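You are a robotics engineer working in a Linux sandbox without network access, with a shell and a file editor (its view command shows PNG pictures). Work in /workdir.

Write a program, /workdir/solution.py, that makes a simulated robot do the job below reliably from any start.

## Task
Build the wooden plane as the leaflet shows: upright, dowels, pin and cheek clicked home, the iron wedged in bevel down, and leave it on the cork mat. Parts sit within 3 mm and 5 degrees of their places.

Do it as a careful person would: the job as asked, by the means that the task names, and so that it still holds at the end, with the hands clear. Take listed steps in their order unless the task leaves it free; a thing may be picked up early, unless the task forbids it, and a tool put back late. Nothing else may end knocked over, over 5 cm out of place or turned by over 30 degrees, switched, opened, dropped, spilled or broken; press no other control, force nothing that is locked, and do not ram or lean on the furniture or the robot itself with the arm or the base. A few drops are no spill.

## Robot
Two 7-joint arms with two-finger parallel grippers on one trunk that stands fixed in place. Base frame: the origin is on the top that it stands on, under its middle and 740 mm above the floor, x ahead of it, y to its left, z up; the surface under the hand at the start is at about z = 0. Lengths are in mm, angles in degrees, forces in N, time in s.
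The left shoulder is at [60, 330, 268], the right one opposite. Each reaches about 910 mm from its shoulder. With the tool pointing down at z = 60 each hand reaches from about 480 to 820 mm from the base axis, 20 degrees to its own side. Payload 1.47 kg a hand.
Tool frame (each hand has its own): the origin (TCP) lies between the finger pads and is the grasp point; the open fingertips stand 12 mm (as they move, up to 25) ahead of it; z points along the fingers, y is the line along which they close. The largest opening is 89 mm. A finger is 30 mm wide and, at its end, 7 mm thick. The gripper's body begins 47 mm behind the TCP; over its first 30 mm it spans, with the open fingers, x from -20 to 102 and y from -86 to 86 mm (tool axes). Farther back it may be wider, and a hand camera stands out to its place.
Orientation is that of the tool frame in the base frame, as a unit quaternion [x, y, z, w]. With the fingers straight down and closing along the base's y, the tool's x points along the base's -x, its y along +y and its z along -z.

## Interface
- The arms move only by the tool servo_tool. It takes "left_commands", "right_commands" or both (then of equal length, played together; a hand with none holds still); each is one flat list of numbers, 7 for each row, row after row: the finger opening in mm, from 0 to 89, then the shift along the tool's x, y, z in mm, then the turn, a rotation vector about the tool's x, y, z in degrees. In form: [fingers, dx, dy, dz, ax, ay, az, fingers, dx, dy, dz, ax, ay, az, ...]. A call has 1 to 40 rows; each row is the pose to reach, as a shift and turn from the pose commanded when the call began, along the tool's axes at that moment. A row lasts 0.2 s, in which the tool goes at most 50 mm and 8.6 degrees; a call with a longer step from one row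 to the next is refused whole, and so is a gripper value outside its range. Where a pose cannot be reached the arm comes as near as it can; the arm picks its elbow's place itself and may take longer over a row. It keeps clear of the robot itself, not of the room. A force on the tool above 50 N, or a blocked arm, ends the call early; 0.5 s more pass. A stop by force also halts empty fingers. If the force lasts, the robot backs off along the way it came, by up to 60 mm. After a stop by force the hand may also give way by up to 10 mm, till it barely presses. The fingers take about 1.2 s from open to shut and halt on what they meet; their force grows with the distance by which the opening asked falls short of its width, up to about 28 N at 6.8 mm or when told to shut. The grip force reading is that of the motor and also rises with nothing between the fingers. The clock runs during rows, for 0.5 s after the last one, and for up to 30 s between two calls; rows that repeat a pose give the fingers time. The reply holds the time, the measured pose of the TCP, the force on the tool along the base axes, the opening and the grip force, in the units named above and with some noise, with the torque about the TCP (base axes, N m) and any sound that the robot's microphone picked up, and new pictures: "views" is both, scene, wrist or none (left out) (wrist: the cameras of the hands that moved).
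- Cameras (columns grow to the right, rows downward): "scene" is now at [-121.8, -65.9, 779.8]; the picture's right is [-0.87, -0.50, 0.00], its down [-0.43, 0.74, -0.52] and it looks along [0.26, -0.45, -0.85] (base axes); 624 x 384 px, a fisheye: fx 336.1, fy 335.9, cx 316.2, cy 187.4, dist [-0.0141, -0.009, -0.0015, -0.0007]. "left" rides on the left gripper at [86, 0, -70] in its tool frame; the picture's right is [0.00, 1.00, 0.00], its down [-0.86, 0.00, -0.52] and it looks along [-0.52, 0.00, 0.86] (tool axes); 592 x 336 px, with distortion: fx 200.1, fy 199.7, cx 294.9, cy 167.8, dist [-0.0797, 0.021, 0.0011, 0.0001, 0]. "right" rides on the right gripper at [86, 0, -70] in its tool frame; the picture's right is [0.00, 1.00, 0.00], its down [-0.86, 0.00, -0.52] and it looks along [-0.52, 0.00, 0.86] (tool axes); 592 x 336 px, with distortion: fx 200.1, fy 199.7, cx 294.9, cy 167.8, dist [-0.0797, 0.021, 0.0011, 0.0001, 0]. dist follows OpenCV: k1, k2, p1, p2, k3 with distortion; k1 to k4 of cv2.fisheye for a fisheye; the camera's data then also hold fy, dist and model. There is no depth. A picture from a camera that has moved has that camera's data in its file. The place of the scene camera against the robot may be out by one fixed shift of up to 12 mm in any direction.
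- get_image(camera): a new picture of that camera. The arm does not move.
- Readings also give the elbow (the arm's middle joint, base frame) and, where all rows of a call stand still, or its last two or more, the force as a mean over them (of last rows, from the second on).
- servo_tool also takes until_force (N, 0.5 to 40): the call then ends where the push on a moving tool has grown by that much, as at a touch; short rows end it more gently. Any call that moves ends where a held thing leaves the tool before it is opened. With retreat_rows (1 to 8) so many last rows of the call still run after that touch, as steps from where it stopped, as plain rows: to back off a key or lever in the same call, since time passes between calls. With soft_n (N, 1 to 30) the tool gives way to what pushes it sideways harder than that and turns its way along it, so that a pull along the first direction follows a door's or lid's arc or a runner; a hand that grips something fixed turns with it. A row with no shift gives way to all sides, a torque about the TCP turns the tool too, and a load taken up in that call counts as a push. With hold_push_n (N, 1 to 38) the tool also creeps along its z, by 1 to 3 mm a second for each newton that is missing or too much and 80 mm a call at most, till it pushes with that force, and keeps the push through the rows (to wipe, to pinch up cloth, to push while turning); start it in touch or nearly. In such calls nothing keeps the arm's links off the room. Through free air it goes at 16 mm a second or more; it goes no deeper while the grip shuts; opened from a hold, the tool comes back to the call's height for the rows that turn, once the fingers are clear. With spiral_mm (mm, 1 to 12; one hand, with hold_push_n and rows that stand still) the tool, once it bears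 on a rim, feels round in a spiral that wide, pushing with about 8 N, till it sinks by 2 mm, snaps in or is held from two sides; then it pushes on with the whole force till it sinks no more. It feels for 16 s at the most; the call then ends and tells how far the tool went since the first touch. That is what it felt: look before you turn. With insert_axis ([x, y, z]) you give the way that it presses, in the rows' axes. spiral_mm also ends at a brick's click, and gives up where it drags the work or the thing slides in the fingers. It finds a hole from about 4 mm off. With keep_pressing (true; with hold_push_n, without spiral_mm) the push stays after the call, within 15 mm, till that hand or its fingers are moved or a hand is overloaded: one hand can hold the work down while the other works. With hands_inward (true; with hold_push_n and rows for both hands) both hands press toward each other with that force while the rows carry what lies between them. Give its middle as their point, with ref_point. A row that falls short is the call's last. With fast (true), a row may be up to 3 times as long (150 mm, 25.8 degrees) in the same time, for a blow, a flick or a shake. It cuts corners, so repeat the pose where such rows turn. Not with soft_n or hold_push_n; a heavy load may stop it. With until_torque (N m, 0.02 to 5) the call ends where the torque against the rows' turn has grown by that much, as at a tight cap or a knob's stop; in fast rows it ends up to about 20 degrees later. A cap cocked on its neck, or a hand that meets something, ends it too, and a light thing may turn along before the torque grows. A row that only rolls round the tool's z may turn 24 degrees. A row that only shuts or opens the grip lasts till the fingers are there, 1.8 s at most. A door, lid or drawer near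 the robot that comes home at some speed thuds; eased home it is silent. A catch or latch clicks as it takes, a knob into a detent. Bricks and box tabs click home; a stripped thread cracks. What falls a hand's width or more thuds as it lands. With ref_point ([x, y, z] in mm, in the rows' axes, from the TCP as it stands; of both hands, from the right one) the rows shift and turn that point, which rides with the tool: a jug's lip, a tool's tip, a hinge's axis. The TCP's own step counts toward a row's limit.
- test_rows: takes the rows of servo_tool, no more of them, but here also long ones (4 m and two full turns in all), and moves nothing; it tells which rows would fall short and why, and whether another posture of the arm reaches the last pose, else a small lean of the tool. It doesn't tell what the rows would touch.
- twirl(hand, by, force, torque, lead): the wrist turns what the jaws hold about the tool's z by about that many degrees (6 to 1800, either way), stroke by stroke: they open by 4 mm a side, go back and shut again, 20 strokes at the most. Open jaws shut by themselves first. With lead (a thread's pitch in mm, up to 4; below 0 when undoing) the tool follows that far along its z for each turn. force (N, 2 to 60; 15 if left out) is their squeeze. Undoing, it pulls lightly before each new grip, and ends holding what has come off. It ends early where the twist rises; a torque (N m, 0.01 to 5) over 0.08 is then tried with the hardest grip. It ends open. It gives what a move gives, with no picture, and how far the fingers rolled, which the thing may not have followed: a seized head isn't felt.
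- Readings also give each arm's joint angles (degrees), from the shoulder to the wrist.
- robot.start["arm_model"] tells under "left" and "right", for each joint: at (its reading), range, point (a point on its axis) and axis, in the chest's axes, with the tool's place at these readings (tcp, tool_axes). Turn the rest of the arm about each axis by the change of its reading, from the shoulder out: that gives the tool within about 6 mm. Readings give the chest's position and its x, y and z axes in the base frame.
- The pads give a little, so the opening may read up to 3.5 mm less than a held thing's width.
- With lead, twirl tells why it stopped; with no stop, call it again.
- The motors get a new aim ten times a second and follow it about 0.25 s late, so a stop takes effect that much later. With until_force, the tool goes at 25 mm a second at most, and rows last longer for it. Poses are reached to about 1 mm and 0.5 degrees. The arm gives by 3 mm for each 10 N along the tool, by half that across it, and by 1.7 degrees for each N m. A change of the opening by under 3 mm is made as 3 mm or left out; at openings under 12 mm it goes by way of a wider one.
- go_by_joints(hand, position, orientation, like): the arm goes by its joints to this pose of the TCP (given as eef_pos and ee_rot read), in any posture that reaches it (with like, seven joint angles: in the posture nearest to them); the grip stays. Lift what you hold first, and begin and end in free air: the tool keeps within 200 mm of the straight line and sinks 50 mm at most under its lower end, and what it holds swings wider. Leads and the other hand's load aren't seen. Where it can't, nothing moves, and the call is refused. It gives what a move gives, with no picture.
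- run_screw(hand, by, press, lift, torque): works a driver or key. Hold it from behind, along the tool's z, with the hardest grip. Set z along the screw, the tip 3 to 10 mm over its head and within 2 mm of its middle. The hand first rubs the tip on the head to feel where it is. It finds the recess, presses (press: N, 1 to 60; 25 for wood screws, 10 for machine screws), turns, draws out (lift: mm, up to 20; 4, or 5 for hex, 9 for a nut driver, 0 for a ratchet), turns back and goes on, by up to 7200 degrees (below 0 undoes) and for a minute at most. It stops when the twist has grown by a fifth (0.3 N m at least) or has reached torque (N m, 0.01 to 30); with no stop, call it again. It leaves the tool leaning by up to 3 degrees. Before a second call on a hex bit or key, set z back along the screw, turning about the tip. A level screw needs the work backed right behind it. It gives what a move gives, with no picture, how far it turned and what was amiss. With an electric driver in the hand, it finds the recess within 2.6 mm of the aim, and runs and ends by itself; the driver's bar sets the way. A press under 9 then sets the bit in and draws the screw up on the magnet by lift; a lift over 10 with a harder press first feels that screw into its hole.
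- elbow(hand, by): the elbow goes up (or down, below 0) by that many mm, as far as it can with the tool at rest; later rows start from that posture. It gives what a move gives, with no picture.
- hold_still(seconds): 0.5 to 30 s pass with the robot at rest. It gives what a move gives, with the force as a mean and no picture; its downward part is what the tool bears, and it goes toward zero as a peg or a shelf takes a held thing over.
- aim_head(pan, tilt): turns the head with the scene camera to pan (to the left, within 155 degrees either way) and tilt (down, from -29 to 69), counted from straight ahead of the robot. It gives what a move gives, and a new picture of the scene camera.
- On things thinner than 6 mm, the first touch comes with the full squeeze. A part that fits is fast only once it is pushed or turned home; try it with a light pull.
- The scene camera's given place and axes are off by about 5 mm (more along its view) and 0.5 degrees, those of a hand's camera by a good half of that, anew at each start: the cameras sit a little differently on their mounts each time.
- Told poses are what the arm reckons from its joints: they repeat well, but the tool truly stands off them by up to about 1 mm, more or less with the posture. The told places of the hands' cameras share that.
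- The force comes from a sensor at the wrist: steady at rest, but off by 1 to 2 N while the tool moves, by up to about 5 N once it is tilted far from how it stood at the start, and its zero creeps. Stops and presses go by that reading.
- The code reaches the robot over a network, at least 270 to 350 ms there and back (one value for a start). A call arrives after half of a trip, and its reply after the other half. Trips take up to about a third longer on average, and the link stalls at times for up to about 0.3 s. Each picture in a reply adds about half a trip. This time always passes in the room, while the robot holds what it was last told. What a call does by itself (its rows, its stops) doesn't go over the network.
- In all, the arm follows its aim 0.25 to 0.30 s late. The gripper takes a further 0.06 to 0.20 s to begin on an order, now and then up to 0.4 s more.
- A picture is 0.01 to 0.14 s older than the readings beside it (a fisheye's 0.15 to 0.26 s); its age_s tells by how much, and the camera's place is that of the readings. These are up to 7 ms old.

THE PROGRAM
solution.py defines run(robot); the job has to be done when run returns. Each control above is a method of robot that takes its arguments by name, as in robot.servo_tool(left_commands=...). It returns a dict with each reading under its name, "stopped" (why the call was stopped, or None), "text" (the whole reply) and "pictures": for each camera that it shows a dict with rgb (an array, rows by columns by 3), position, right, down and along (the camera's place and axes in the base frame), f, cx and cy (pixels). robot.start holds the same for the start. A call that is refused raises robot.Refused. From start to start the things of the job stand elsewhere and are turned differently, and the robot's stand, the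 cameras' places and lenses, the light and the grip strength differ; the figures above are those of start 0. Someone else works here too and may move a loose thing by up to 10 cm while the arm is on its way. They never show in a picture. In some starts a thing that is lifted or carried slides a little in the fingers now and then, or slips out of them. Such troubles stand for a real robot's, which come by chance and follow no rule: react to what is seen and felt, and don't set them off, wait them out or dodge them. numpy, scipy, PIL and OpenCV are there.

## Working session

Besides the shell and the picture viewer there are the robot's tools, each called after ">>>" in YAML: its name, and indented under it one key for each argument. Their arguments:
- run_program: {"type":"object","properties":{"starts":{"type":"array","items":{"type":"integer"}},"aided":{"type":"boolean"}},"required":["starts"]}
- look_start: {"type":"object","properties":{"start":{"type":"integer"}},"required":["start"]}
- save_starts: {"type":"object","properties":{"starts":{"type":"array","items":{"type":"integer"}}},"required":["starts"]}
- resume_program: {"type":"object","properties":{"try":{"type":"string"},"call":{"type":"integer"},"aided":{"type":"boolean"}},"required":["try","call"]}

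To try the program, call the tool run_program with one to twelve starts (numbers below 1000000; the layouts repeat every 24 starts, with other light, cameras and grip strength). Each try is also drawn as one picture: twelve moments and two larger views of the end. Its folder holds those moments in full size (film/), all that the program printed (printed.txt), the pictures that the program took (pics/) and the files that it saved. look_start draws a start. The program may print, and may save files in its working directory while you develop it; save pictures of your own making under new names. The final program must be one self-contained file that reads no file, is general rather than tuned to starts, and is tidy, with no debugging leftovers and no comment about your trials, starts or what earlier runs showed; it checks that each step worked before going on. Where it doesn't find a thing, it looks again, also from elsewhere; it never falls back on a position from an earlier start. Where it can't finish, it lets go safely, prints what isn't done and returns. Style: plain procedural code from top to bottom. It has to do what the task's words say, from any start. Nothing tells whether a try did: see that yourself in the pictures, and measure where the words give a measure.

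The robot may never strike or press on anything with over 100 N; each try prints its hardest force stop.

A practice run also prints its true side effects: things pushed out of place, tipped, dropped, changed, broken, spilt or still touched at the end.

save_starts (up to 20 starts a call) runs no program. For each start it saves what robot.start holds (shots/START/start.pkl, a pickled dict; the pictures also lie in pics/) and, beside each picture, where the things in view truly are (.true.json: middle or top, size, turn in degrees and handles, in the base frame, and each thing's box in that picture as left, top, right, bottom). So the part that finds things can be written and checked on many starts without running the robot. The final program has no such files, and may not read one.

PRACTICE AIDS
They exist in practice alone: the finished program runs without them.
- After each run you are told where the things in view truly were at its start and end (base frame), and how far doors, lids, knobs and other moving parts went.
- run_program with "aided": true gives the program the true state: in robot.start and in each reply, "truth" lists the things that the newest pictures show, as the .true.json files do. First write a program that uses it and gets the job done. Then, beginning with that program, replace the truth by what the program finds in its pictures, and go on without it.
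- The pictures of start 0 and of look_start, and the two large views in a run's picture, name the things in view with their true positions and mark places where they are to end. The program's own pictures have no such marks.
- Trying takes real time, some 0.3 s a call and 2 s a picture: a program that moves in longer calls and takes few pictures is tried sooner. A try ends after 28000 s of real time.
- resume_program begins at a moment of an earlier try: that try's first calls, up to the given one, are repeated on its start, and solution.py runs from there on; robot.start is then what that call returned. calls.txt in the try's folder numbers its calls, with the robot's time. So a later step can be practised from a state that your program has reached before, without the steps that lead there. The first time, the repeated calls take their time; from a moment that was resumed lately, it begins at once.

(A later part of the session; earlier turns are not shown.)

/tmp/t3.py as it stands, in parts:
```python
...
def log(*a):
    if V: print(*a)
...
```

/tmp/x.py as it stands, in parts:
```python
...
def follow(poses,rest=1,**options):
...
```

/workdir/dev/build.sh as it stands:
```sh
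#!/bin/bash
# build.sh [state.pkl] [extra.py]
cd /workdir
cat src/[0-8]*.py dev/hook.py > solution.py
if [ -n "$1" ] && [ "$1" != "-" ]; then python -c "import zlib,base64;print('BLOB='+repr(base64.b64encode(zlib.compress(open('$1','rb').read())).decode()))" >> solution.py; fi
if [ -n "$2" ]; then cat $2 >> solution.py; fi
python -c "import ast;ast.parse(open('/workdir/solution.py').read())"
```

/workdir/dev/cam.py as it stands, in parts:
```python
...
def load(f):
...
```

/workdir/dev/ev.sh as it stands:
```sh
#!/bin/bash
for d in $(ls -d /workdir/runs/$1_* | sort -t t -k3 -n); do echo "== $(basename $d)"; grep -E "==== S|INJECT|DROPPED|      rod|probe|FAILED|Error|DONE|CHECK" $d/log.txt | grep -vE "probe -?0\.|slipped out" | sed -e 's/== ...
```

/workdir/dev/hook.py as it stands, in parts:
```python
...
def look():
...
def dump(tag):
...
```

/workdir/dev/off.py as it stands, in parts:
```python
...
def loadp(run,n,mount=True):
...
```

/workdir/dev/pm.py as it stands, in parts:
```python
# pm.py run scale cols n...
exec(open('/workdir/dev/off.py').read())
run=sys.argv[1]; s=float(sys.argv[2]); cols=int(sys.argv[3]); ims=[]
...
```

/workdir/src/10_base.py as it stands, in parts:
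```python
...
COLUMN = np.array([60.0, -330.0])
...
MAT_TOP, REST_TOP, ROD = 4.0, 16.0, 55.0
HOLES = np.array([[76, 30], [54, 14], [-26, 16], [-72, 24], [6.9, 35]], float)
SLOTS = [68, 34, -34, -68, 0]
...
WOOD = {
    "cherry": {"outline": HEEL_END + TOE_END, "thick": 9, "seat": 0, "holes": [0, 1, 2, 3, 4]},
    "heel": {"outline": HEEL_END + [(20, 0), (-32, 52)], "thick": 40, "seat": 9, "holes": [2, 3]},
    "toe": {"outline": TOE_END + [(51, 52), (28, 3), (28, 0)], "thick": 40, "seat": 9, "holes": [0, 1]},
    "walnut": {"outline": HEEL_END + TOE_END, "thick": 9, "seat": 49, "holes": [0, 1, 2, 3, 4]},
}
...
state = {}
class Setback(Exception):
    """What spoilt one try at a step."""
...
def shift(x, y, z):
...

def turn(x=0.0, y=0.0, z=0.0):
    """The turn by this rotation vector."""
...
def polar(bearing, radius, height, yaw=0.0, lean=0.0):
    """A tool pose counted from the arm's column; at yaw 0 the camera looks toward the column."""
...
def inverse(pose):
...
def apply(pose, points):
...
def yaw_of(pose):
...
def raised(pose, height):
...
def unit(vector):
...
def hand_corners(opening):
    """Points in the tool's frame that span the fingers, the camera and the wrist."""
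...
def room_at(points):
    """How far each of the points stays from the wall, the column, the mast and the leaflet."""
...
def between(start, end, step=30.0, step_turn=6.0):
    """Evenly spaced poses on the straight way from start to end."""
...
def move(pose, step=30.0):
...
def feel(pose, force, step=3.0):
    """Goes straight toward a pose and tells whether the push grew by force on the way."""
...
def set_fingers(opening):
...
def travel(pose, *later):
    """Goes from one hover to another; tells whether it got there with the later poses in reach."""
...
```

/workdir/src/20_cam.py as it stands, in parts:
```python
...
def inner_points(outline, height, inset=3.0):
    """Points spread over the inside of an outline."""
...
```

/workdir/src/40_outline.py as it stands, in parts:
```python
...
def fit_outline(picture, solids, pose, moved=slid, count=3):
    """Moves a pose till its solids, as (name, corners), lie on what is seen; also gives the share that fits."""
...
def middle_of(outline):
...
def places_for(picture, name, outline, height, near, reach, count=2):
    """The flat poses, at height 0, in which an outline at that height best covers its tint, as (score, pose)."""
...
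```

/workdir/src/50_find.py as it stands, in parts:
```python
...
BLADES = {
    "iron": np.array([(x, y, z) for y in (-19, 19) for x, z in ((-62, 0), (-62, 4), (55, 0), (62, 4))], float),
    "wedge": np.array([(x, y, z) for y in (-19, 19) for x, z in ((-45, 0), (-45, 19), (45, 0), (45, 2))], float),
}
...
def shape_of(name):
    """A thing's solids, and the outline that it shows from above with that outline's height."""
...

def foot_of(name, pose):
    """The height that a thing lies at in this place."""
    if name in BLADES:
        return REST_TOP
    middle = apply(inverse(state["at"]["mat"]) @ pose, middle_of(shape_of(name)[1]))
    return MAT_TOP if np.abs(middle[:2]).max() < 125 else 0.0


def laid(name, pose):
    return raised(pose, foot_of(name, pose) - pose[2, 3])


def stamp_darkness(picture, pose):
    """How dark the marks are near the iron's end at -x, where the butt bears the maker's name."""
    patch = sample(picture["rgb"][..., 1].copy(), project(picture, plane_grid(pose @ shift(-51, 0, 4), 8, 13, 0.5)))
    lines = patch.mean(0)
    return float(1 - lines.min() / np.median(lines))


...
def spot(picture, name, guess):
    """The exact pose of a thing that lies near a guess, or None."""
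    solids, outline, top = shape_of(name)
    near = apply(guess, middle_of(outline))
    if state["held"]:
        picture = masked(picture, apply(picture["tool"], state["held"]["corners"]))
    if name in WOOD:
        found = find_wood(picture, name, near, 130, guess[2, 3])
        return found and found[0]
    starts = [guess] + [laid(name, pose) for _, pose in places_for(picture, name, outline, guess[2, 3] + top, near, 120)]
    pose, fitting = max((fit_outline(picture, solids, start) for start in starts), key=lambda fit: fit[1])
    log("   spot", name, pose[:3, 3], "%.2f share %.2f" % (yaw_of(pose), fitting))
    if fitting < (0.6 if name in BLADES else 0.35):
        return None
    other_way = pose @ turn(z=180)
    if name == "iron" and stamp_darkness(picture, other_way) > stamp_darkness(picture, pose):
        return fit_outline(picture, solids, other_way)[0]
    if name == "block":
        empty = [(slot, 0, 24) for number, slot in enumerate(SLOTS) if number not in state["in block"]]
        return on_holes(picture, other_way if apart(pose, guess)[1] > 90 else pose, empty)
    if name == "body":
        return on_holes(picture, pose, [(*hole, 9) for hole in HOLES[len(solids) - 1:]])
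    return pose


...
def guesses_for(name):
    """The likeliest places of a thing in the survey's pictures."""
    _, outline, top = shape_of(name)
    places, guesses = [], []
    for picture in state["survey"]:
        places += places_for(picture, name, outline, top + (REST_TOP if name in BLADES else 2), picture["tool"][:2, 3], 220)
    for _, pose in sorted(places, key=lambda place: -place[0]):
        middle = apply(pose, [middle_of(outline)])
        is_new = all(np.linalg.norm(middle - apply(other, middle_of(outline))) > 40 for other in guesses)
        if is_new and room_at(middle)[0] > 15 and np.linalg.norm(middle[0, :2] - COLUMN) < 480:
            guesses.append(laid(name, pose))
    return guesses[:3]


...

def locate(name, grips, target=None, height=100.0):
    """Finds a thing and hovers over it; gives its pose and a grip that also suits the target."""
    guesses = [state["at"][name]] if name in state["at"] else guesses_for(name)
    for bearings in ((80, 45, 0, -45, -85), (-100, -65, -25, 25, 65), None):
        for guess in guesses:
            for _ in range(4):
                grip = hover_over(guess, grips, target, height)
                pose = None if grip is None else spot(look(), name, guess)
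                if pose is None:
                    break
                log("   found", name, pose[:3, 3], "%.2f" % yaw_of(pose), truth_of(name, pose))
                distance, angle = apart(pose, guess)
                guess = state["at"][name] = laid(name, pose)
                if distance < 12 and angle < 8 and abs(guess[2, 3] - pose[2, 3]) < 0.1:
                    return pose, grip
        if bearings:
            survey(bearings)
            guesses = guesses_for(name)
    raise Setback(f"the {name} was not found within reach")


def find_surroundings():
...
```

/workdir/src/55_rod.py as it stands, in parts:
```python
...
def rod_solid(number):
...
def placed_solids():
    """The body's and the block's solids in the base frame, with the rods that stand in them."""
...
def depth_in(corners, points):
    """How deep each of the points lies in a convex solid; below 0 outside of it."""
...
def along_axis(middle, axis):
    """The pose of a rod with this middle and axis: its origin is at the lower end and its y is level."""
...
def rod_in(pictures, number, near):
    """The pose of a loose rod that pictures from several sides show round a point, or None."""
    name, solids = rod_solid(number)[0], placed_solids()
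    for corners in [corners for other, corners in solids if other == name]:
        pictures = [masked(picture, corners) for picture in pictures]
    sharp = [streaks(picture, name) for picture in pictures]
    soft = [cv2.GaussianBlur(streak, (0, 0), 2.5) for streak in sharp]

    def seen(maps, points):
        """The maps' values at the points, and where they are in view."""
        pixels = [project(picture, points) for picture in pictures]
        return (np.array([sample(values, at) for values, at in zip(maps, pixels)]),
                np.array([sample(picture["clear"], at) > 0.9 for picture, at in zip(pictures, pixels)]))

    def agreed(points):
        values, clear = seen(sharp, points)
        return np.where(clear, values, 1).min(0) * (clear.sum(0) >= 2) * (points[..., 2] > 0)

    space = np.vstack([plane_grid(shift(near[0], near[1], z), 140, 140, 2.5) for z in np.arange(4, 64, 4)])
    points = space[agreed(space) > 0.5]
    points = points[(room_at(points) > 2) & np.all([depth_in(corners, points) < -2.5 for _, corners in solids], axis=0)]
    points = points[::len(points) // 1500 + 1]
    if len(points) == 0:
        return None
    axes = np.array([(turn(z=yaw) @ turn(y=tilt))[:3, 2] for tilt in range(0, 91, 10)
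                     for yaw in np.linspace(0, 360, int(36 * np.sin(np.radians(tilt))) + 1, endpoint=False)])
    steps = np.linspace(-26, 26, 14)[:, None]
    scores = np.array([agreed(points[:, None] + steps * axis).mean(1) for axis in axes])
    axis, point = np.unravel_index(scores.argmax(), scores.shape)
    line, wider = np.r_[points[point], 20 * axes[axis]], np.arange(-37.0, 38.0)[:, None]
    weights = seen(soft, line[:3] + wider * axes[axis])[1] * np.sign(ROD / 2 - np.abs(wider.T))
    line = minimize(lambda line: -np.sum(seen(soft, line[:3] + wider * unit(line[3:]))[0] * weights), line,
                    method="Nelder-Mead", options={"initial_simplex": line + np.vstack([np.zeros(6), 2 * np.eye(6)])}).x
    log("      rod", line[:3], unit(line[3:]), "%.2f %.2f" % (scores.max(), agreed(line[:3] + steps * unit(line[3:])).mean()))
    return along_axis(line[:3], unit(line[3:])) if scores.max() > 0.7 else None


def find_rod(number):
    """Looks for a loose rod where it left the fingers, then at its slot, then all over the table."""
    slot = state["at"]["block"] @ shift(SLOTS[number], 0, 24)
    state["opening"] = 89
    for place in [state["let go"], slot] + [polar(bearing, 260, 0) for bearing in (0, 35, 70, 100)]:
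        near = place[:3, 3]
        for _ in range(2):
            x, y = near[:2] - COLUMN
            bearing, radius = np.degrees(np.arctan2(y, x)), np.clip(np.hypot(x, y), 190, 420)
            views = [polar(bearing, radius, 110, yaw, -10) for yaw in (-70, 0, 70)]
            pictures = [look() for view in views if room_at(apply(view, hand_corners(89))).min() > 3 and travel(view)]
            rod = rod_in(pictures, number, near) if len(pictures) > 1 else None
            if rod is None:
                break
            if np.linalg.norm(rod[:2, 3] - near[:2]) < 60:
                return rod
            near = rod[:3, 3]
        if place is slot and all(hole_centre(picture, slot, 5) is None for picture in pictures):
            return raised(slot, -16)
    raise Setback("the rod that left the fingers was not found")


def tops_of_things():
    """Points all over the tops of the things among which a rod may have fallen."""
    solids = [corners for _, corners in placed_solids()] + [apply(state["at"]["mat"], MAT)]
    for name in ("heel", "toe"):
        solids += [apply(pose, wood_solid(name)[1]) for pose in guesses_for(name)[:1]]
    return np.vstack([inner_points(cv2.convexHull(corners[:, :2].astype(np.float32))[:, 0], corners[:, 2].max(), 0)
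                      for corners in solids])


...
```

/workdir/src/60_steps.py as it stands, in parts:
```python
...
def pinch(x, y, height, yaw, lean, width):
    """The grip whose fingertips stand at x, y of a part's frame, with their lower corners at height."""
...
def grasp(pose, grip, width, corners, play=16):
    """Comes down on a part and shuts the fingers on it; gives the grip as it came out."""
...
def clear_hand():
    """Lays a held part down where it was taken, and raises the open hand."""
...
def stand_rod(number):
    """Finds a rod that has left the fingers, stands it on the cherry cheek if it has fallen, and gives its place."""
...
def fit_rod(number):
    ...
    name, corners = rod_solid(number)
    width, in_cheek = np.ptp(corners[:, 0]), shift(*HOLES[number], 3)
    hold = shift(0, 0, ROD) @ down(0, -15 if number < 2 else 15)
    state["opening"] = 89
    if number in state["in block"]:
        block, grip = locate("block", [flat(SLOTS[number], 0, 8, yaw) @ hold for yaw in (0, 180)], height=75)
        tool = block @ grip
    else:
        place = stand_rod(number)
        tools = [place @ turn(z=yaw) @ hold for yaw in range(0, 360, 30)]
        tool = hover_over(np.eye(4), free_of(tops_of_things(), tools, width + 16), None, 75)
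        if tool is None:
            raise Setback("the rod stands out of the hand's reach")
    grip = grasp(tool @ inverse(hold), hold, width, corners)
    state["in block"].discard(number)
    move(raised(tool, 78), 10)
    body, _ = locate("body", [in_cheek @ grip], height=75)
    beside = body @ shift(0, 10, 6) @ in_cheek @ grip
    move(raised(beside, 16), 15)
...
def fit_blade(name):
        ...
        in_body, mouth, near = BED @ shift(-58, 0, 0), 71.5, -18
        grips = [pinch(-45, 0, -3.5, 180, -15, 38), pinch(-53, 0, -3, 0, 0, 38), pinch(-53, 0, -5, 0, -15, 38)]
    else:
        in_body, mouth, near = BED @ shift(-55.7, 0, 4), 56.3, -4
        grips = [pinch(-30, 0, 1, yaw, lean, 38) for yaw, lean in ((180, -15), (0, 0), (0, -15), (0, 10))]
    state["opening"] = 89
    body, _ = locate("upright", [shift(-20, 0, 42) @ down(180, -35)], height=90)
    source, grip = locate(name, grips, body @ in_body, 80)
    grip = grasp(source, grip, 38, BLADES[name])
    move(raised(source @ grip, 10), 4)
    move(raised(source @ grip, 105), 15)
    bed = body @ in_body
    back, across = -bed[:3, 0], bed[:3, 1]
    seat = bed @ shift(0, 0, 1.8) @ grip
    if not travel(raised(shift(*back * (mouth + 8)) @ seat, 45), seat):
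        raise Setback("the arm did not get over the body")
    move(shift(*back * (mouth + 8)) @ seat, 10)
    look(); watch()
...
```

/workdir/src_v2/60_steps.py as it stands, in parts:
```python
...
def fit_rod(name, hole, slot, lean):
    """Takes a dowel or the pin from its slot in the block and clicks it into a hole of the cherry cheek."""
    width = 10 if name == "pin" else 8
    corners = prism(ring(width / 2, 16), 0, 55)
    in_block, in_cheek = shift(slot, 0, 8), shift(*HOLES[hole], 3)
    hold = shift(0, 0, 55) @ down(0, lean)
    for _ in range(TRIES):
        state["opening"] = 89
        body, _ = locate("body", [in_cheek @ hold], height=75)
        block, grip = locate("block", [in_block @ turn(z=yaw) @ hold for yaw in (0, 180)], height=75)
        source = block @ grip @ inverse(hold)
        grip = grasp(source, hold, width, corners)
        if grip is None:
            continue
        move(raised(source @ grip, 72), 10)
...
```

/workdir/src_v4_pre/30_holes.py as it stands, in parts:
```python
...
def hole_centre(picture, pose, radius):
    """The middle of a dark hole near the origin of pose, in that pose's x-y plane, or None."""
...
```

```bash
cd /workdir && python - <<'EOF'
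import re
p='src/55_rod.py'; s=open(p).read()
a=s.index('def find_rod(number):'); b=s.index('def tops_of_things():')
s=s[:a]+'''def views_round(point):
    """Pictures of a point of the table from up to three sides."""
    x, y = point[:2] - COLUMN
    bearing, radius = np.degrees(np.arctan2(y, x)), np.clip(np.hypot(x, y), 190, 420)
    views = [polar(bearing, radius, 110, yaw, -10) for yaw in (-70, 0, 70)]
    return [look() for view in views if room_at(apply(view, hand_corners(89))).min() > 3 and travel(view)]


def find_rod(number):
    """Looks for a loose rod where it left the fingers, then in its hole and its slot, then all over the table."""
    sockets = [state["at"]["body"] @ shift(*HOLES[number], 9), state["at"]["block"] @ shift(SLOTS[number], 0, 24)]
    state["opening"] = 89
    for place in [state["let go"], *sockets] + [polar(bearing, 260, 0) for bearing in (0, 35, 70, 100)]:
        pictures = views_round(place[:3, 3])
        rod = rod_in(pictures, number, place[:3, 3])
        if rod is not None:
            middle = apply(rod, [0, 0, ROD / 2])
            closer = rod_in(views_round(middle), number, middle) if np.linalg.norm((middle - place[:3, 3])[:2]) > 80 else None
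            return rod if closer is None else closer
        if any(place is socket for socket in sockets) and pictures:
            if all(hole_centre(picture, place, 4.5) is None for picture in pictures):
                return place
    raise Setback("the rod that left the fingers was not found")


'''+s[b:]
s=s.replace('''    name, solids = rod_solid(number)[0], placed_solids()
''','''    if len(pictures) < 2:
        return None
    name, solids = rod_solid(number)[0], placed_solids()
''')
s=s.replace('''    points = points[(room_at(points) > 2) & np.all([depth_in(corners, points) < -2.5 for _, corners in solids], axis=0)]
''','''    points = points[room_at(points) > np.where(points[:, 2] > 14, 10, 2)]
    points = points[np.all([depth_in(corners, points) < -2.5 for _, corners in solids], axis=0)]
''')
s=s.replace('''    log("      rod", line[:3], unit(line[3:]), "%.2f %.2f" % (scores.max(), agreed(line[:3] + steps * unit(line[3:])).mean()))
    return along_axis(line[:3], unit(line[3:])) if scores.max() > 0.7 else None
''','''    score = (scores.max() + agreed(line[:3] + steps * unit(line[3:])).mean()) / 2
    log("      rod", line[:3], unit(line[3:]), "%.2f" % score)
    return along_axis(line[:3], unit(line[3:])) if score > 0.72 else None
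''')
open(p,'w').write(s)
p='src/60_steps.py'; s=open(p).read()
s=s.replace('''    else:
        place = stand_rod(number)
''','''    else:
        locate("body", [in_cheek @ hold], height=75)
        place = stand_rod(number)
''')
open(p,'w').write(s)
EOF
python /tmp/t3.py | cut -c1-120 | head -50
```

```text
0 [20, 21, 22] 2 mid [ 324.44 -122.71    4.5 ] err [-0.56 -0.71  0.5 ] tilt 90.0/90 yaw 91/1 0.4s
0 [23, 24, 25] 2 mid [ 324.68 -122.78    4.85] err [-0.32 -0.78  0.85] tilt 88.5/90 yaw -89/1 0.3s
0 [27, 28, 29] 3 mid [ 262.87 -277.5    17.88] err [-0.13 -0.5   0.88] tilt 89.2/90 yaw -103/-12 0.4s
0 [30, 31, 32] 3 mid [ 263.   -277.16   18.1 ] err [-0.   -0.16  1.1 ] tilt 89.3/90 yaw -102/-12 0.4s
0 [34, 35, 36] 4 mid [ 272.09 -359.48   16.19] err [-0.91 -0.48 -1.81] tilt 86.8/90 yaw -87/-178 0.4s
0 [37, 38, 39] 4 mid [ 272.63 -359.5    17.74] err [-0.37 -0.5  -0.26] tilt 90.0/90 yaw -89/-178 0.3s
3 [20, 21, 22] 2 mid [ 247.6  -307.95   43.65] err [-0.4   0.05  7.65] tilt 1.1/0 yaw 7/-91 0.2s
3 [24, 25, 26] 3 mid [ 274.48 -282.09   18.65] err [ 0.48 -0.09  1.65] tilt 88.2/90 yaw -71/-162 0.4s
3 [27, 28, 29] 3 mid [ 274.56 -281.83   18.81] err [0.56 0.17 1.81] tilt 89.6/90 yaw -71/-162 0.4s
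3 [31, 32, 33] 4 mid [ 354.68 -123.39    5.89] err [-2.32 -0.39  0.89] tilt 87.3/90 yaw 169/-102 0.3s
3 [34, 35, 36] 4 mid [ 355.11 -123.13    6.28] err [-1.89 -0.13  1.28] tilt 85.5/90 yaw 168/-102 0.3s
7 [20, 21, 22] 2 mid [ 289.01 -226.43   39.46] err [ 1.01 -0.43  7.46] tilt 4.0/0 yaw -111/-90 0.3s
7 [24, 25, 26] 3 NONE
7 [28, 29, 30] 4 mid [ 306.86 -223.24    5.23] err [ 0.86 -0.24  0.23] tilt 84.7/90 yaw -70/-162 0.3s
7 [31, 32, 33] 4 mid [ 306.83 -223.27    5.72] err [ 0.83 -0.27  0.72] tilt 88.3/90 yaw -71/-162 0.3s
13 [20, 21, 22] 2 mid [ 321.56 -194.26    4.14] err [ 0.56 -1.26  0.14] tilt 89.5/90 yaw -140/130 0.4s
13 [23, 24, 25] 2 mid [ 320.57 -194.26    4.05] err [-0.43 -1.26  0.05] tilt 89.5/90 yaw -140/130 0.3s
13 [27, 28, 29] 3 mid [ 281.9  -182.64   21.47] err [-0.1   0.36  1.47] tilt 53.3/50 yaw 99/-107 0.5s
13 [30, 31, 32] 3 mid [ 281.37 -182.11   21.1 ] err [-0.63  0.89  1.1 ] tilt 54.5/50 yaw 98/-107 0.4s
13 [34, 35, 36] 4 mid [ 330.68 -308.16    4.58] err [ 0.68 -1.16 -0.42] tilt 88.7/90 yaw -177/-87 0.2s
13 [37, 38, 39] 4 mid [ 330.16 -307.79    5.45] err [ 0.16 -0.79  0.45] tilt 88.3/90 yaw 4/-87 0.2s
14 [20, 21, 22] 2 NONE
14 [24, 25, 26] 3 mid [ 179.21 -160.32    4.56] err [1.21 0.68 0.56] tilt 89.1/90 yaw -141/-51 0.4s
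14 [27, 28, 29] 3 mid [ 177.58 -161.34    4.16] err [-0.42 -0.34  0.16] tilt 89.9/90 yaw 39/-51 0.5s
14 [31, 32, 33] 4 mid [ 267.4  -341.49   46.45] err [-0.6  -0.49 10.45] tilt 4.5/0 yaw 7/-90 0.2s
20 [20, 21, 22] 2 mid [ 252.58 -306.42   17.08] err [-1.42  0.58  0.08] tilt 89.7/90 yaw -111/-21 0.4s
20 [23, 24, 25] 2 mid [ 252.69 -306.38   17.24] err [-1.31  0.62  0.24] tilt 89.3/90 yaw -111/-21 0.4s
20 [27, 28, 29] 3 mid [ 189.94 -256.48    9.07] err [-2.06  0.52  1.07] tilt 89.9/90 yaw -145/125 0.5s
20 [30, 31] 3 mid [ 262.12 -311.14   16.53] err [-0.88 -1.14 -0.47] tilt 88.1/90 yaw -112/159 0.3s
20 [32, 33, 34] 3 mid [ 261.93 -310.01   16.62] err [-1.07 -0.01 -0.38] tilt 89.6/90 yaw -112/159 0.4s
20 [36, 37, 38] 4 mid [ 268.68 -339.51   46.85] err [-1.32 -0.51 10.85] tilt 5.3/0 yaw 3/-30 0.2s
```

```bash
cd /workdir && cat > /tmp/t4.py <<'EOF'
exec(open('/workdir/dev/off.py').read())
def log(*a): pass
def tumbled(values): return shift(*values[:3]) @ turn(*values[3:])
import time
for s in (0,3,13,14,20):
    run=f'runs/038_start{s}'; ns=[]; loc=None
    for l in open(run+'/log.txt'):
        if 'look' in l and 'views_of' in l: ns.append(int(l.split()[1]))
        if 'look' in l and 'locate<run' in l: loc=int(l.split()[1])
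        if l.startswith('>> drop'):
            name=l.split()[2]
            if name in BLADES:
                tr=eval(l[l.index('[(['):])[0]
                print(s,name,tr)
                for n in [loc]+ns:
                    p=loadp(run,n); state['held']=None
                    solids,outline,top=shape_of(name); near=np.array(tr[0]); t0=time.time()
                    starts=[raised(pose,foot) for foot in (16,2) for _,pose in places_for(p,name,outline,foot+top,near,120)]
                    if not starts: print('    none'); continue
                    f,ff=max((fit_outline(p,solids,st) for st in starts if st[2,3]>10),key=lambda f:f[1],default=(np.eye(4),0))
                    g,gf=max((fit_outline(p,solids,fit_outline(p,solids,st,tumbled,6)[0],tumbled,6) for st in starts),key=lambda f:f[1])
                    c=apply(g,BLADES[name])
                    print('   ',n,'flat',f[:3,3],'%.0f %.2f'%(yaw_of(f),ff),'| free',g[:3,3],'yaw %.0f tilt %.1f z %.1f..%.1f  %.2f  %.1fs'%(yaw_of(g),np.degrees(np.arccos(g[2,2])),c[:,2].min(),c[:,2].max(),gf,time.time()-t0))
            ns=[]
EOF
python /tmp/t4.py
```

```text
0 iron ([242.0, -556.0, 18.0], -114.0, 0, [16.0, 20.0])
    28 flat [ 243.17 -558.87   16.  ] 76 0.98 | free [ 243.03 -559.46   17.18] yaw -104 tilt 1.0 z 16.1..22.3  0.96  0.4s
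    29 flat [ 241.88 -555.89   16.  ] -114 0.98 | free [ 241.86 -555.9    17.06] yaw -114 tilt 0.8 z 16.3..21.9  0.98  0.5s
    30 flat [ 241.49 -556.11   16.  ] 66 1.00 | free [ 241.79 -555.83   16.56] yaw -113 tilt 1.3 z 15.3..21.9  1.00  0.4s
    31 flat [ 241.99 -556.04   16.  ] 66 1.00 | free [ 242.6  -555.36   17.75] yaw 66 tilt 0.3 z 17.5..22.0  1.00  0.4s
0 wedge ([181.0, -548.0, 21.0], -116.0, 5, [8.0, 35.0])
    32 flat [ 174.98 -543.15   16.  ] -104 0.98 | free [ 175.07 -542.87   16.43] yaw -104 tilt 0.9 z 15.7..36.2  0.98  0.3s
    33 flat [ 180.63 -548.49   16.  ] -116 0.92 | free [ 182.04 -545.52   17.05] yaw 64 tilt 25.4 z -2.5..38.4  0.98  0.4s
    34 flat [ 180.28 -548.31   16.  ] -116 0.79 | free [ 174.81 -548.67    4.56] yaw -111 tilt 10.1 z -4.0..16.8  0.93  0.5s
    35 flat [ 180.4  -548.85   16.  ] -116 0.89 | free [ 177.64 -550.65   10.5 ] yaw -115 tilt 2.5 z 8.4..28.3  0.98  0.4s
3 iron ([287.0, -520.0, 14.0], -120.0, 11, [0.0, 28.0])
    28 flat [ 262.43 -569.87   16.  ] -116 0.99 | free [ 263.2  -568.27   18.57] yaw -116 tilt 1.3 z 17.2..24.1  1.00  0.4s
    29 flat [ 286.4  -521.75   16.  ] -121 0.90 | free [ 286.89 -520.53   13.37] yaw -120 tilt 9.8 z 2.6..28.1  0.99  0.6s
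    30 flat [ 288.87 -518.23   16.  ] -122 0.84 | free [ 287.26 -520.14   14.17] yaw -120 tilt 10.3 z 3.0..29.3  1.00  0.4s
    31 flat [ 290.06 -513.6    16.  ] 60 0.85 | free [ 286.77 -519.53   15.92] yaw -120 tilt 10.9 z 3.7..32.1  0.99  0.6s
3 wedge ([245.0, -502.0, 17.0], -118.0, 10, [-1.0, 34.0])
    32 flat [ 200.32 -537.78   16.  ] -117 0.98 | free [ 200.45 -537.29   16.85] yaw -117 tilt 1.5 z 15.6..37.1  0.99  0.4s
    33 flat [ 245.32 -503.86   16.  ] -119 0.79 | free [ 245.91 -501.7    12.03] yaw 61 tilt 4.0 z 8.8..34.2  0.96  0.5s
    34 flat [ 246.17 -502.03   16.  ] 60 0.65 | free [ 243.1  -505.      8.31] yaw -118 tilt 17.0 z -5.2..23.8  0.96  0.3s
    35 flat [ 246.04 -501.67   16.  ] -119 0.76 | free [ 245.23 -502.82   17.39] yaw -118 tilt 8.1 z 10.8..30.3  0.92  0.3s
13 iron ([276.0, -570.0, 18.0], -115.0, 0, [16.0, 20.0])
    28 flat [ 276.89 -573.92   16.  ] 69 0.99 | free [ 276.73 -574.3    17.6 ] yaw -111 tilt 1.1 z 16.5..22.9  0.99  0.3s
    29 flat [ 275.09 -570.73   16.  ] -115 0.98 | free [ 275.1  -570.77   16.94] yaw -115 tilt 1.2 z 16.0..22.0  0.98  0.5s
    30 flat [ 274.41 -570.77   16.  ] -115 1.00 | free [ 274.7  -570.53   16.47] yaw -115 tilt 1.4 z 15.0..22.0  1.00  0.4s
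    31 flat [ 275.22 -571.02   16.  ] 65 0.99 | free [ 276.04 -569.96   18.48] yaw 65 tilt 0.3 z 18.1..22.8  1.00  0.4s
13 wedge ([204.0, -536.0, 21.0], -99.0, 5, [8.0, 35.0])
    32 flat [ 211.16 -549.64   16.  ] -111 0.98 | free [ 211.38 -549.22   16.81] yaw -111 tilt 0.9 z 16.0..36.6  0.99  0.3s
    33 flat [ 203.44 -537.47   16.  ] -99 0.96 | free [ 203.62 -533.83   15.7 ] yaw 81 tilt 26.3 z -4.9..38.1  0.97  0.7s
    34 flat [ 202.9  -537.32   16.  ] -99 0.80 | free [ 200.84 -537.11   11.53] yaw -98 tilt 5.3 z 7.8..29.7  0.84  0.4s
    35 flat [ 202.41 -538.31   16.  ] -99 0.75 | free [ 204.07 -533.28   18.04] yaw 81 tilt 21.5 z 1.1..36.9  0.93  0.4s
14 iron ([218.0, -564.0, 18.0], -88.0, 0, [16.0, 20.0])
    28 flat [ 218.09 -570.07   16.  ] 93 0.96 | free [ 218.04 -569.83   16.61] yaw 93 tilt 0.4 z 16.3..21.0  0.98  0.4s
    29 flat [ 217.41 -565.81   16.  ] -89 0.99 | free [ 217.23 -565.8    17.07] yaw -89 tilt 0.1 z 17.0..21.1  0.99  0.4s
    30 flat [ 217.25 -565.37   16.  ] 91 1.00 | free [ 217.51 -565.24   17.21] yaw -89 tilt 0.4 z 16.8..21.7  1.00  0.4s
    31 flat [ 216.66 -565.     16.  ] -89 0.99 | free [ 216.82 -564.61   16.56] yaw 91 tilt 1.7 z 15.3..21.9  0.99  0.4s
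14 wedge ([154.0, -592.0, 21.0], -90.0, 5, [8.0, 35.0])
    32 flat [ 148.39 -575.28   16.  ] -87 0.99 | free [ 148.35 -575.02   16.46] yaw -87 tilt 0.5 z 16.0..35.9  0.99  0.3s
    33 flat [ 152.81 -593.18   16.  ] -91 0.96 | free [ 152.94 -589.85   17.06] yaw 89 tilt 25.1 z -2.1..38.0  0.98  0.3s
    34 flat [ 152.34 -592.62   16.  ] -91 0.76 | free [ 149.76 -593.45   10.21] yaw -90 tilt 4.9 z 6.5..28.1  0.81  0.5s
    35 flat [ 152.01 -592.61   16.  ] -91 0.83 | free [ 139.32 -595.42   -4.26] yaw -95 tilt 14.3 z -14.8..24.7  0.85  0.5s
20 iron ([228.0, -547.0, 18.0], -96.0, 0, [16.0, 20.0])
    28 flat [ 239.03 -543.55   16.  ] 111 0.98 | free [ 239.41 -544.49   16.49] yaw -69 tilt 1.1 z 15.4..21.7  0.99  0.4s
    29 flat [ 227.28 -546.58   16.  ] -96 0.98 | free [ 227.3  -546.96   18.31] yaw -96 tilt 0.6 z 17.7..22.9  0.96  0.4s
    30 flat [ 227.34 -546.55   16.  ] 84 1.00 | free [ 227.16 -546.45   15.43] yaw -96 tilt 1.5 z 14.0..20.9  0.99  0.4s
    31 flat [ 227.38 -547.05   16.  ] -96 1.00 | free [ 226.75 -547.46   14.17] yaw -96 tilt 0.8 z 13.6..18.8  1.00  0.4s
20 wedge ([198.0, -492.0, 20.0], -14.0, 16, [-1.0, 41.0])
    33 flat [ 174.66 -573.63   16.  ] -81 0.98 | free [ 174.61 -573.28   16.6 ] yaw -81 tilt 0.8 z 16.0..36.2  1.00  0.4s
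    34 flat [ 195.16 -491.47   16.  ] 166 0.78 | free [ 199.72 -492.11   13.12] yaw -15 tilt 25.7 z -6.4..34.5  0.95  0.4s
    35 flat [ 200.19 -492.59   16.  ] 166 0.67 | free [ 192.52 -491.27   12.38] yaw 166 tilt 10.1 z 3.9..39.6  0.95  0.3s
    36 flat [ 199.77 -491.31   16.  ] 166 0.50 | free [ 195.   -496.21    4.61] yaw -13 tilt 21.6 z -12.3..23.4  0.90  0.5s
```

```bash
cd /workdir && cat > /tmp/mv.py <<'EOF'
import glob,pickle,numpy as np,re
names=['cherry plane cheek','heel block','toe block','walnut plane cheek','dowel block','thick plane iron','plane wedge']
for d in sorted(glob.glob('runs/02[6-9]_*')+glob.glob('runs/03[0-2]_*')):
    last={}; ev=[]
    for f in sorted(glob.glob(d+'/p[0-9]*.pkl')):
        p=pickle.load(open(f,'rb'))
        for t in p.get('truth') or []:
            if 'centre' not in t: continue
            n=t['name']; c=np.array(t['centre'])
            if n in('plane dowel','brass cross pin') : continue
            if n in last and np.linalg.norm(c-last[n][0])>15 and (np.linalg.norm(c[:2]-[255,-330])>75) and n!='cherry plane cheek' and n in names+['wooden plane leaflet'] and not any(e[0]==n for e in ev):
                ev.append((n,f[-7:-4],p['tag'],last[n][0],c,last[n][1],t['yaw']))
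            last[n]=(c,t['yaw'])
    if ev: print(d,[ '%s p%s %s %s->%s yaw %d->%d'%e for e in ev])
EOF
python /tmp/mv.py | cut -c1-330
```

```text
runs/026_start2 ['toe block p059 stand_up<run [ 263. -394.   33.]->[ 200. -393.   30.] yaw -90->-90', 'walnut plane cheek p059 stand_up<run [ 263. -332.   58.]->[ 175. -332.   30.] yaw -90->-90']
runs/027_start1 ['toe block p058 stand_up<run [ 263. -386.   33.]->[ 199. -383.   30.] yaw -92->-93', 'walnut plane cheek p058 stand_up<run [ 266. -325.   58.]->[ 178. -320.   30.] yaw -92->-93']
runs/027_start12 ['toe block p052 stand_up<run [ 260. -397.   33.]->[ 197. -398.   30.] yaw -90->-90', 'walnut plane cheek p052 stand_up<run [ 259. -336.   58.]->[ 172. -336.   30.] yaw -90->-90']
runs/027_start3 ['heel block p039 locate<fit_wood [ 265. -291.  100.]->[149. -92.  20.] yaw -90->-97']
runs/029_start0 ['heel block p042 locate<fit_wood [ 266. -292.   33.]->[  11. -490.   29.] yaw -90->-72', 'toe block p042 locate<fit_wood [ 266. -391.   33.]->[  40. -585.   29.] yaw -91->-73', 'walnut plane cheek p042 locate<fit_wood [ 266. -331.   84.]->[  22. -526.   54.] yaw -90->-72']
runs/029_start6 ['toe block p047 roll_over<run [ 276. -387.   33.]->[ 211. -391.   30.] yaw -88->-86']
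runs/029_start7 ['heel block p042 locate<fit_wood [ 269. -300.   33.]->[  61. -558.   29.] yaw -89->-99', 'toe block p042 locate<fit_wood [ 269. -399.   33.]->[  45. -656.   29.] yaw -90->-100', 'walnut plane cheek p042 locate<fit_wood [ 269. -338.   84.]->[  54. -595.   54.] yaw -90->-100']
runs/029_start8 ['heel block p042 locate<fit_wood [ 264. -293.   33.]->[  92. -541.   29.] yaw -90->-83', 'toe block p042 locate<fit_wood [ 265. -392.   33.]->[ 104. -639.   29.] yaw -89->-83', 'walnut plane cheek p042 locate<fit_wood [ 265. -330.   84.]->[  96. -578.   54.] yaw -89->-83']
runs/032_start10 ['heel block p031 run<<module> [180. -80.  20.]->[104. -18.  20.] yaw -77->-80']
runs/032_start13 ['toe block p044 roll_over<run [ 260. -401.   33.]->[ 198. -400.   30.] yaw -90->-90', 'walnut plane cheek p044 roll_over<run [ 260. -340.   58.]->[ 173. -339.   30.] yaw -90->-90']
runs/032_start14 ['toe block p045 roll_over<run [ 258. -394.   33.]->[ 196. -393.   30.] yaw -91->-90', 'walnut plane cheek p045 roll_over<run [ 258. -333.   58.]->[ 171. -332.   30.] yaw -91->-90']
runs/032_start15 ['toe block p044 roll_over<run [ 270. -394.   33.]->[ 207. -395.   30.] yaw -90->-89']
runs/032_start17 ['toe block p044 roll_over<run [ 264. -396.   33.]->[ 202. -397.   30.] yaw -90->-88', 'walnut plane cheek p044 roll_over<run [ 264. -334.   58.]->[ 175. -336.   30.] yaw -90->-88']
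runs/032_start18 ['toe block p046 roll_over<run [ 267. -386.   33.]->[ 205. -388.   30.] yaw -90->-89', 'walnut plane cheek p046 roll_over<run [ 267. -325.   58.]->[ 179. -326.   30.] yaw -90->-88', 'thick plane iron p051 fit_blade<run [ 266. -576.   18.]->[ 253. -254.  105.] yaw -67->-90']
runs/032_start19 ['toe block p044 roll_over<run [ 270. -397.   33.]->[ 203. -396.   30.] yaw -90->-92', 'walnut plane cheek p044 roll_over<run [ 270. -336.   58.]->[ 180. -333.   30.] yaw -91->-92']
runs/032_start20 ['toe block p044 roll_over<run [ 265. -384.   33.]->[ 201. -385.   30.] yaw -90->-89', 'walnut plane cheek p044 roll_over<run [ 265. -323.   58.]->[ 175. -325.   30.] yaw -90->-89']
runs/032_start21 ['toe block p044 roll_over<run [ 263. -396.   33.]->[ 201. -396.   30.] yaw -90->-89', 'walnut plane cheek p044 roll_over<run [ 263. -334.   58.]->[ 175. -335.   30.] yaw -90->-89']
```

```bash
cd /workdir && ls runs/032_start10 | tr '\n' ' '; grep -n "==== " runs/032_start10/log.txt | head -20; awk '/==== STEP 7/{f=1} f' runs/032_start10/log.txt | cut -c1-200 | head -40
```

```text
calls.txt film film.png log.txt p001.pkl p002.pkl p003.pkl p004.pkl p005.pkl p006.pkl p007.pkl p008.pkl p009.pkl p010.pkl p011.pkl p012.pkl p013.pkl p014.pkl p015.pkl p016.pkl p017.pkl p018.pkl p019.pkl p020.pkl p021.pkl p022.pkl p023.pkl p024.pkl p025.pkl p026.pkl p027.pkl p028.pkl p029.pkl p030.pkl p031.pkl p032.pkl p033.pkl p034.pkl p035.pkl p036.pkl p037.pkl p038.pkl p039.pkl p040.pkl p041.pkl p042.pkl p043.pkl p044.pkl p045.pkl p046.pkl p047.pkl p048.pkl p049.pkl p050.pkl p051.pkl p052.pkl p053.pkl p054.pkl p055.pkl p056.pkl p057.pkl p058.pkl p059.pkl p060.pkl p061.pkl p062.pkl p063.pkl p064.pkl p065.pkl p066.pkl p067.pkl p068.pkl p069.pkl p070.pkl p071.pkl pics printed.txt solution.py state_00.pkl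 state_01.pkl state_02.pkl state_03.pkl state_04.pkl state_05.pkl state_06.pkl state_set07_0.pkl state_set07_1.pkl state_set07_2.pkl state_set07_3.pkl 3:==== STEP 0 look around
26:==== STEP 1 lay out the cherry cheek
50:==== STEP 2 click in the first dowel
80:==== STEP 3 click in the second dowel
110:==== STEP 4 click in the third dowel
140:==== STEP 5 click in the fourth dowel
170:==== STEP 6 click in the pin
200:==== STEP 7 fit the heel block
218:==== SETBACK the fingers did not close on the part
277:==== SETBACK the heel was not found within reach
330:==== SETBACK the heel was not found within reach
389:==== SETBACK the heel was not found within reach
393:==== FAILED Traceback (most recent call last):
==== STEP 7 fit the heel block
   costs [2.67 5.72 0.76 5.06 6.52 4.85 5.13 5.79]
155 travel<hover_over<locate  t322 [179.0, -61.1, 145.7] F [0.5, 0.0, 0.0] w 88.9 q 106 -11 -30 140 -17 72 -18  
   look 28 locate<fit_wood
   found heel [ 163.19 -121.9     0.  ] -76.50 ERR [-0.29  0.64] 0.5
   costs [0.]
159 travel<hover_over<locate  t327 [260.3, -267.4, 158.4] F [0.5, 0.0, 0.0] w 88.9 q 80 -47 -37 159 -40 88 -22  
   look 29 locate<fit_wood
   spot body [ 235.64 -326.14    4.  ] -88.97 share 0.69
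   hole misses None
   found body [ 235.64 -326.14    4.  ] -88.97 ERR [-0.36  1.33] 0.0
   costs [2.6  5.76 0.76 5.04 6.57 4.8  5.18 5.79]
164 travel<hover_over<locate  t333 [173.7, -57.9, 145.5] F [0.6, 0.1, -0.1] w 88.9 q 106 -10 -29 139 -16 73 -17  
   look 30 locate<fit_wood
   found heel [ 163.1  -121.83    0.  ] -76.56 ERR [-0.33  0.69] 0.4
167 move<grasp<fit_wood  t335 [174.2, -57.8, 101.2] F [0.4, 0.1, 0.2] w 68.0 q 105 -4 -30 142 -14 64 -18  
168 feel<grasp<fit_wood {'until_force': 8} t340 [174.0, -57.4, 45.5] F [0.5, -0.1, 0.1] w 68.0 q 104 5 -29 145 -11 53 -20  
169 set_fingers<grasp<fit_wood  t343 [174.0, -57.3, 45.6] F [0.7, -0.2, -0.1] w 40.0 q 104 5 -29 145 -11 53 -20  
==== SETBACK the fingers did not close on the part
   look 31 run<<module>
   ALL heel block [104.0, -18.0, 20.0] yaw -80 tilt 0 z [0.0, 40.0] | dowel block [283.0, -108.0, 12.0] yaw -88 tilt 0 z [0.0, 24.0]
== dump set07_0 after call 170
171 release<clear_hand  t345 [174.0, -57.3, 45.6] F [0.5, -0.1, 0.1] w 40.0 q 104 5 -29 145 -11 53 -20  
172 set_fingers<release<clear_hand  t347 [173.8, -56.6, 45.5] F [0.6, 0.0, -0.1] w 56.2 q 104 5 -28 144 -11 53 -20  
173 move<release<clear_hand  t349 [174.0, -57.0, 84.9] F [0.4, 0.2, -0.2] w 56.2 q 103 -1 -28 143 -14 61 -18  
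174 move<release<clear_hand  t350 [173.4, -57.0, 144.9] F [0.4, 0.1, -0.1] w 56.2 q 109 -10 -32 139 -16 73 -16  
   costs [2.6  5.76 0.76 5.04 6.57 4.8  5.18 5.79]
177 travel<hover_over<locate  t353 [173.7, -58.0, 145.8] F [0.6, 0.3, 0.0] w 88.9 q 109 -10 -32 139 -16 73 -16  
   look 32 locate<fit_wood
180 travel<survey<locate  t357 [102.8, -83.6, 239.3] F [0.3, 0.2, 0.1] w 88.9 q 98 -59 -14 159 -15 69 14  
   look 33 survey<locate
182 travel<survey<locate  t361 [237.2, -153.1, 240.2] F [0.1, 0.1, 0.2] w 88.9 q 76 -63 -23 158 -25 73 24  
   look 34 survey<locate
184 travel<survey<locate  t365 [269.7, -330.1, 240.1] F [0.3, 0.1, 0.0] w 88.9 q 45 -80 -27 161 -33 88 36  
   look 35 survey<locate
186 travel<survey<locate  t370 [236.5, -506.6, 239.8] F [0.3, 0.4, 0.0] w 88.9 q 19 -81 -38 155 -46 94 47  
   look 36 survey<locate
188 travel<survey<locate  t374 [82.5, -578.6, 239.4] F [0.4, 0.1, 0.2] w 88.9 q -7 -91 -40 154 -52 105 56  
   look 37 survey<locate
   costs [ 2.56  5.67  0.73  6.8   6.66 11.13  6.92  5.77]
```

```bash
cd /workdir && python - <<'EOF'
p='src/50_find.py'; s=open(p).read()
a=s.index('def foot_of(name, pose):'); b=s.index('def stamp_darkness')
s=s[:a]+'''def laid(name, pose):
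    """A pose brought to the height of what the thing lies on there: the blades' rest, the mat or the table."""
    middle = apply(inverse(state["at"]["mat"]) @ pose, middle_of(shape_of(name)[1]))
    foot = REST_TOP if pose[2, 3] > REST_TOP - 1 else MAT_TOP if np.abs(middle[:2]).max() < 125 else 0.0
    return raised(pose, foot - pose[2, 3])


'''+s[b:]
s=s.replace('''    starts = [guess] + [laid(name, pose) for _, pose in places_for(picture, name, outline, guess[2, 3] + top, near, 120)]
''','''    starts = [guess] + [laid(name, raised(pose, foot)) for foot in ((REST_TOP, 0) if name in BLADES else [guess[2, 3]])
                        for _, pose in places_for(picture, name, outline, foot + top, near, 120)]
''')
s=s.replace('''    places, guesses = [], []
    for picture in state["survey"]:
        places += places_for(picture, name, outline, top + (REST_TOP if name in BLADES else 2), picture["tool"][:2, 3], 220)
''','''    places, guesses, foot = [], [], REST_TOP if name in BLADES else MAT_TOP / 2
    for picture in state["survey"]:
        places += places_for(picture, name, outline, foot + top, picture["tool"][:2, 3], 220)
''')
s=s.replace("guesses.append(laid(name, pose))","guesses.append(laid(name, raised(pose, foot)))")
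s=s.replace('''def locate(name, grips, target=None, height=100.0):
    """Finds a thing and hovers over it; gives its pose and a grip that also suits the target."""
''','''def search(name, grips, target, height):
    """Looks for a thing and hovers over it; gives its pose and a grip that also suits the target, or None."""
    state["opening"] = state["opening"] if state["held"] else 89
''')
s=s.replace('''    raise Setback(f"the {name} was not found within reach")

''','''    return None


def drag(name):
    """Draws a wooden part that cannot be gripped where it lies toward easy reach, under the shut fingertips."""
    points = inner_points(WOOD[name]["outline"], WOOD[name]["thick"], 16)
    found = search(name, [pinch(*point, yaw, lean, 0) for point in points[[len(points) // 2, 0, -1]]
                          for lean in (0, -25, 25) for yaw in range(0, 360, 45)], None, 90)
    if found:
        tool = found[0] @ found[1]
        x, y = tool[:2, 3] - COLUMN
        bearing = np.clip(np.degrees(np.arctan2(y, x)), -90, 65)
        pull = (polar(bearing, 180 + 0.9 * abs(bearing), tool[2, 3]) - tool)[:3, 3]
        pull *= min(1.0, 70 / np.linalg.norm(pull))
        set_fingers(0)
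        move(raised(tool, 15))
        if feel(raised(tool, -8), 6, 1):
            follow(between(state["aim"], shift(*pull) @ state["aim"], 5), until_force=15)
        move(raised(state["aim"], 90))
        state["at"][name] = shift(*pull) @ found[0]
    return bool(found)


def locate(name, grips, target=None, height=100.0):
    """Finds a thing, hovers over it, and gives its pose and a grip that also suits the target."""
    found = search(name, grips, target, height)
    if found is None and name in WOOD and drag(name):
        found = search(name, grips, target, height)
    if found is None:
        raise Setback(f"the {name} was not found within reach")
    return found

''')
open(p,'w').write(s)
p='src/60_steps.py'; s=open(p).read()
import re
print(s.count('state["opening"] = 89'))
s=re.sub(r' *state\["opening"\] = 89\n','',s)
s=s.replace('''    grip = grasp(source, grip, 38, BLADES[name])
    move(raised(source @ grip, 10), 4)''','''    if name == "iron" and source[2, 3] < REST_TOP - 1:
        grip = raised(grip, 4)
    grip = grasp(source, grip, 38, BLADES[name])
    move(raised(source @ grip, 10), 4)''')
open(p,'w').write(s)
EOF
grep -n "foot_of\|opening\"\] =" src/*.py; grep -n "dump 06" runs/032_start10/log.txt; grep -n "dump set07_0" runs/032_start10/log.txt; python - <<'EOF'
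import pickle
d=pickle.load(open('/workdir/runs/032_start10/state_set07_0.pkl','rb')); print(d.keys(), d['step'], d['k'], d['at'].keys(), len(d['built']))
EOF
```

```text
5
src/10_base.py:331:    state["opening"] = opening
src/50_find.py:125:    state["opening"] = state["opening"] if state["held"] else 89
src/55_rod.py:91:    state["opening"] = 89
src/60_steps.py:22:    state["opening"] = width + play
src/60_steps.py:79:    state["opening"] = 0
199:== dump 06 after call 152
221:== dump set07_0 after call 170
dict_keys(['model', 'opening', 'heard', 'chest', 'mount', 'at', 'tints', 'held', 'dropped', 'clear height', 'in block', 'tool', 'aim', 'width', 'force', 'step', 'blue', 'n', 'survey', 'built', 'k']) 7 170 dict_keys(['leaflet', 'mat', 'body', 'block', 'heel']) 6
```

```bash
cd /workdir && python - <<'EOF'
import pickle
d=pickle.load(open('/workdir/runs/032_start10/state_set07_0.pkl','rb')); d['step']=6; d['at']['cherry']=d['at']['body']
pickle.dump(d,open('/tmp/s.pkl','wb'))
EOF
cat > /tmp/x.py <<'EOF'
_restore=restore
def restore(robot,blob):
    _restore(robot,blob); clear_hand()
EOF
dev/build.sh /tmp/s.pkl /tmp/x.py; cat runs/032_start10/calls.txt | sed -n '168,174p' | cut -c1-120
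```

```text
168 340.5 s servo_tool
169 342.7 s servo_tool
170 343.0 s get_image
171 344.8 s servo_tool
172 346.7 s servo_tool
173 348.8 s servo_tool
174 350.3 s servo_tool
```

>>> resume_program:
  try: "032_start10"
  call: 170
  aided: true

```text
start 10: the program ran to its end; ended at 1765 s after 773 calls; force stops 0; side effects: none; picture: runs/041_start10/film.png
truly, at the start (base frame, mm): cork mat top [165.0, -330.0, 4.0], turned -90.0 degrees; cherry plane cheek middle [182.0, -325.0, 9.0], turned -104.0 degrees; heel block middle [180.0, -80.0, 20.0], turned -77.0 degrees; toe block middle [28.0, -119.0, 20.0], turned -86.0 degrees; thick plane iron middle [331.0, -570.0, 18.0], turned -104.0 degrees; plane wedge middle [263.0, -554.0, 21.0], turned -104.0 degrees; plane dowel middle [282.0, -40.0, 36.0], turned -88.0 degrees; plane dowel middle [283.0, -74.0, 36.0], turned -88.0 degrees; plane dowel middle [286.0, -142.0, 36.0], turned -88.0 degrees; plane dowel middle [287.0, -176.0, 36.0], turned -88.0 degrees; brass cross pin middle [285.0, -108.0, 36.0], turned -88.0 degrees; walnut plane cheek middle [8.0, -569.0, 5.0], turned -78.0 degrees; wooden plane leaflet middle [465.0, -246.0, 133.0], turned -98.0 degrees; ribbed rest middle [297.0, -562.0, 8.0], turned -104.0 degrees; dowel block middle [285.0, -108.0, 12.0], turned -88.0 degrees; raised panel middle [225.0, 108.0, 9.0], turned -90.0 degrees
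truly, at the end (base frame, mm): cork mat top [165.0, -330.0, 4.0], turned -90.0 degrees; cherry plane cheek middle [278.0, -334.0, 30.0], turned -90.0 degrees; heel block middle [254.0, -296.0, 30.0], turned -90.0 degrees; toe block middle [253.0, -395.0, 30.0], turned -90.0 degrees; thick plane iron middle [254.0, -313.0, 47.0], turned -90.0 degrees; plane wedge middle [253.0, -321.0, 50.0], turned -90.0 degrees; plane dowel middle [252.0, -262.0, 28.0], turned -90.0 degrees; plane dowel middle [252.0, -308.0, 20.0], turned -90.0 degrees; plane dowel middle [252.0, -388.0, 18.0], turned -90.0 degrees; plane dowel middle [252.0, -410.0, 34.0], turned -90.0 degrees; brass cross pin middle [252.0, -340.0, 39.0], turned -90.0 degrees; walnut plane cheek middle [229.0, -334.0, 30.0], turned -90.0 degrees; wooden plane leaflet middle [465.0, -246.0, 133.0], turned -98.0 degrees; dowel block middle [283.0, -108.0, 12.0], turned -88.0 degrees; ribbed rest middle [296.0, -562.0, 8.0], turned -104.0 degrees; panelled door leaflet middle [479.0, 420.0, 133.0], turned -90.0 degrees
```

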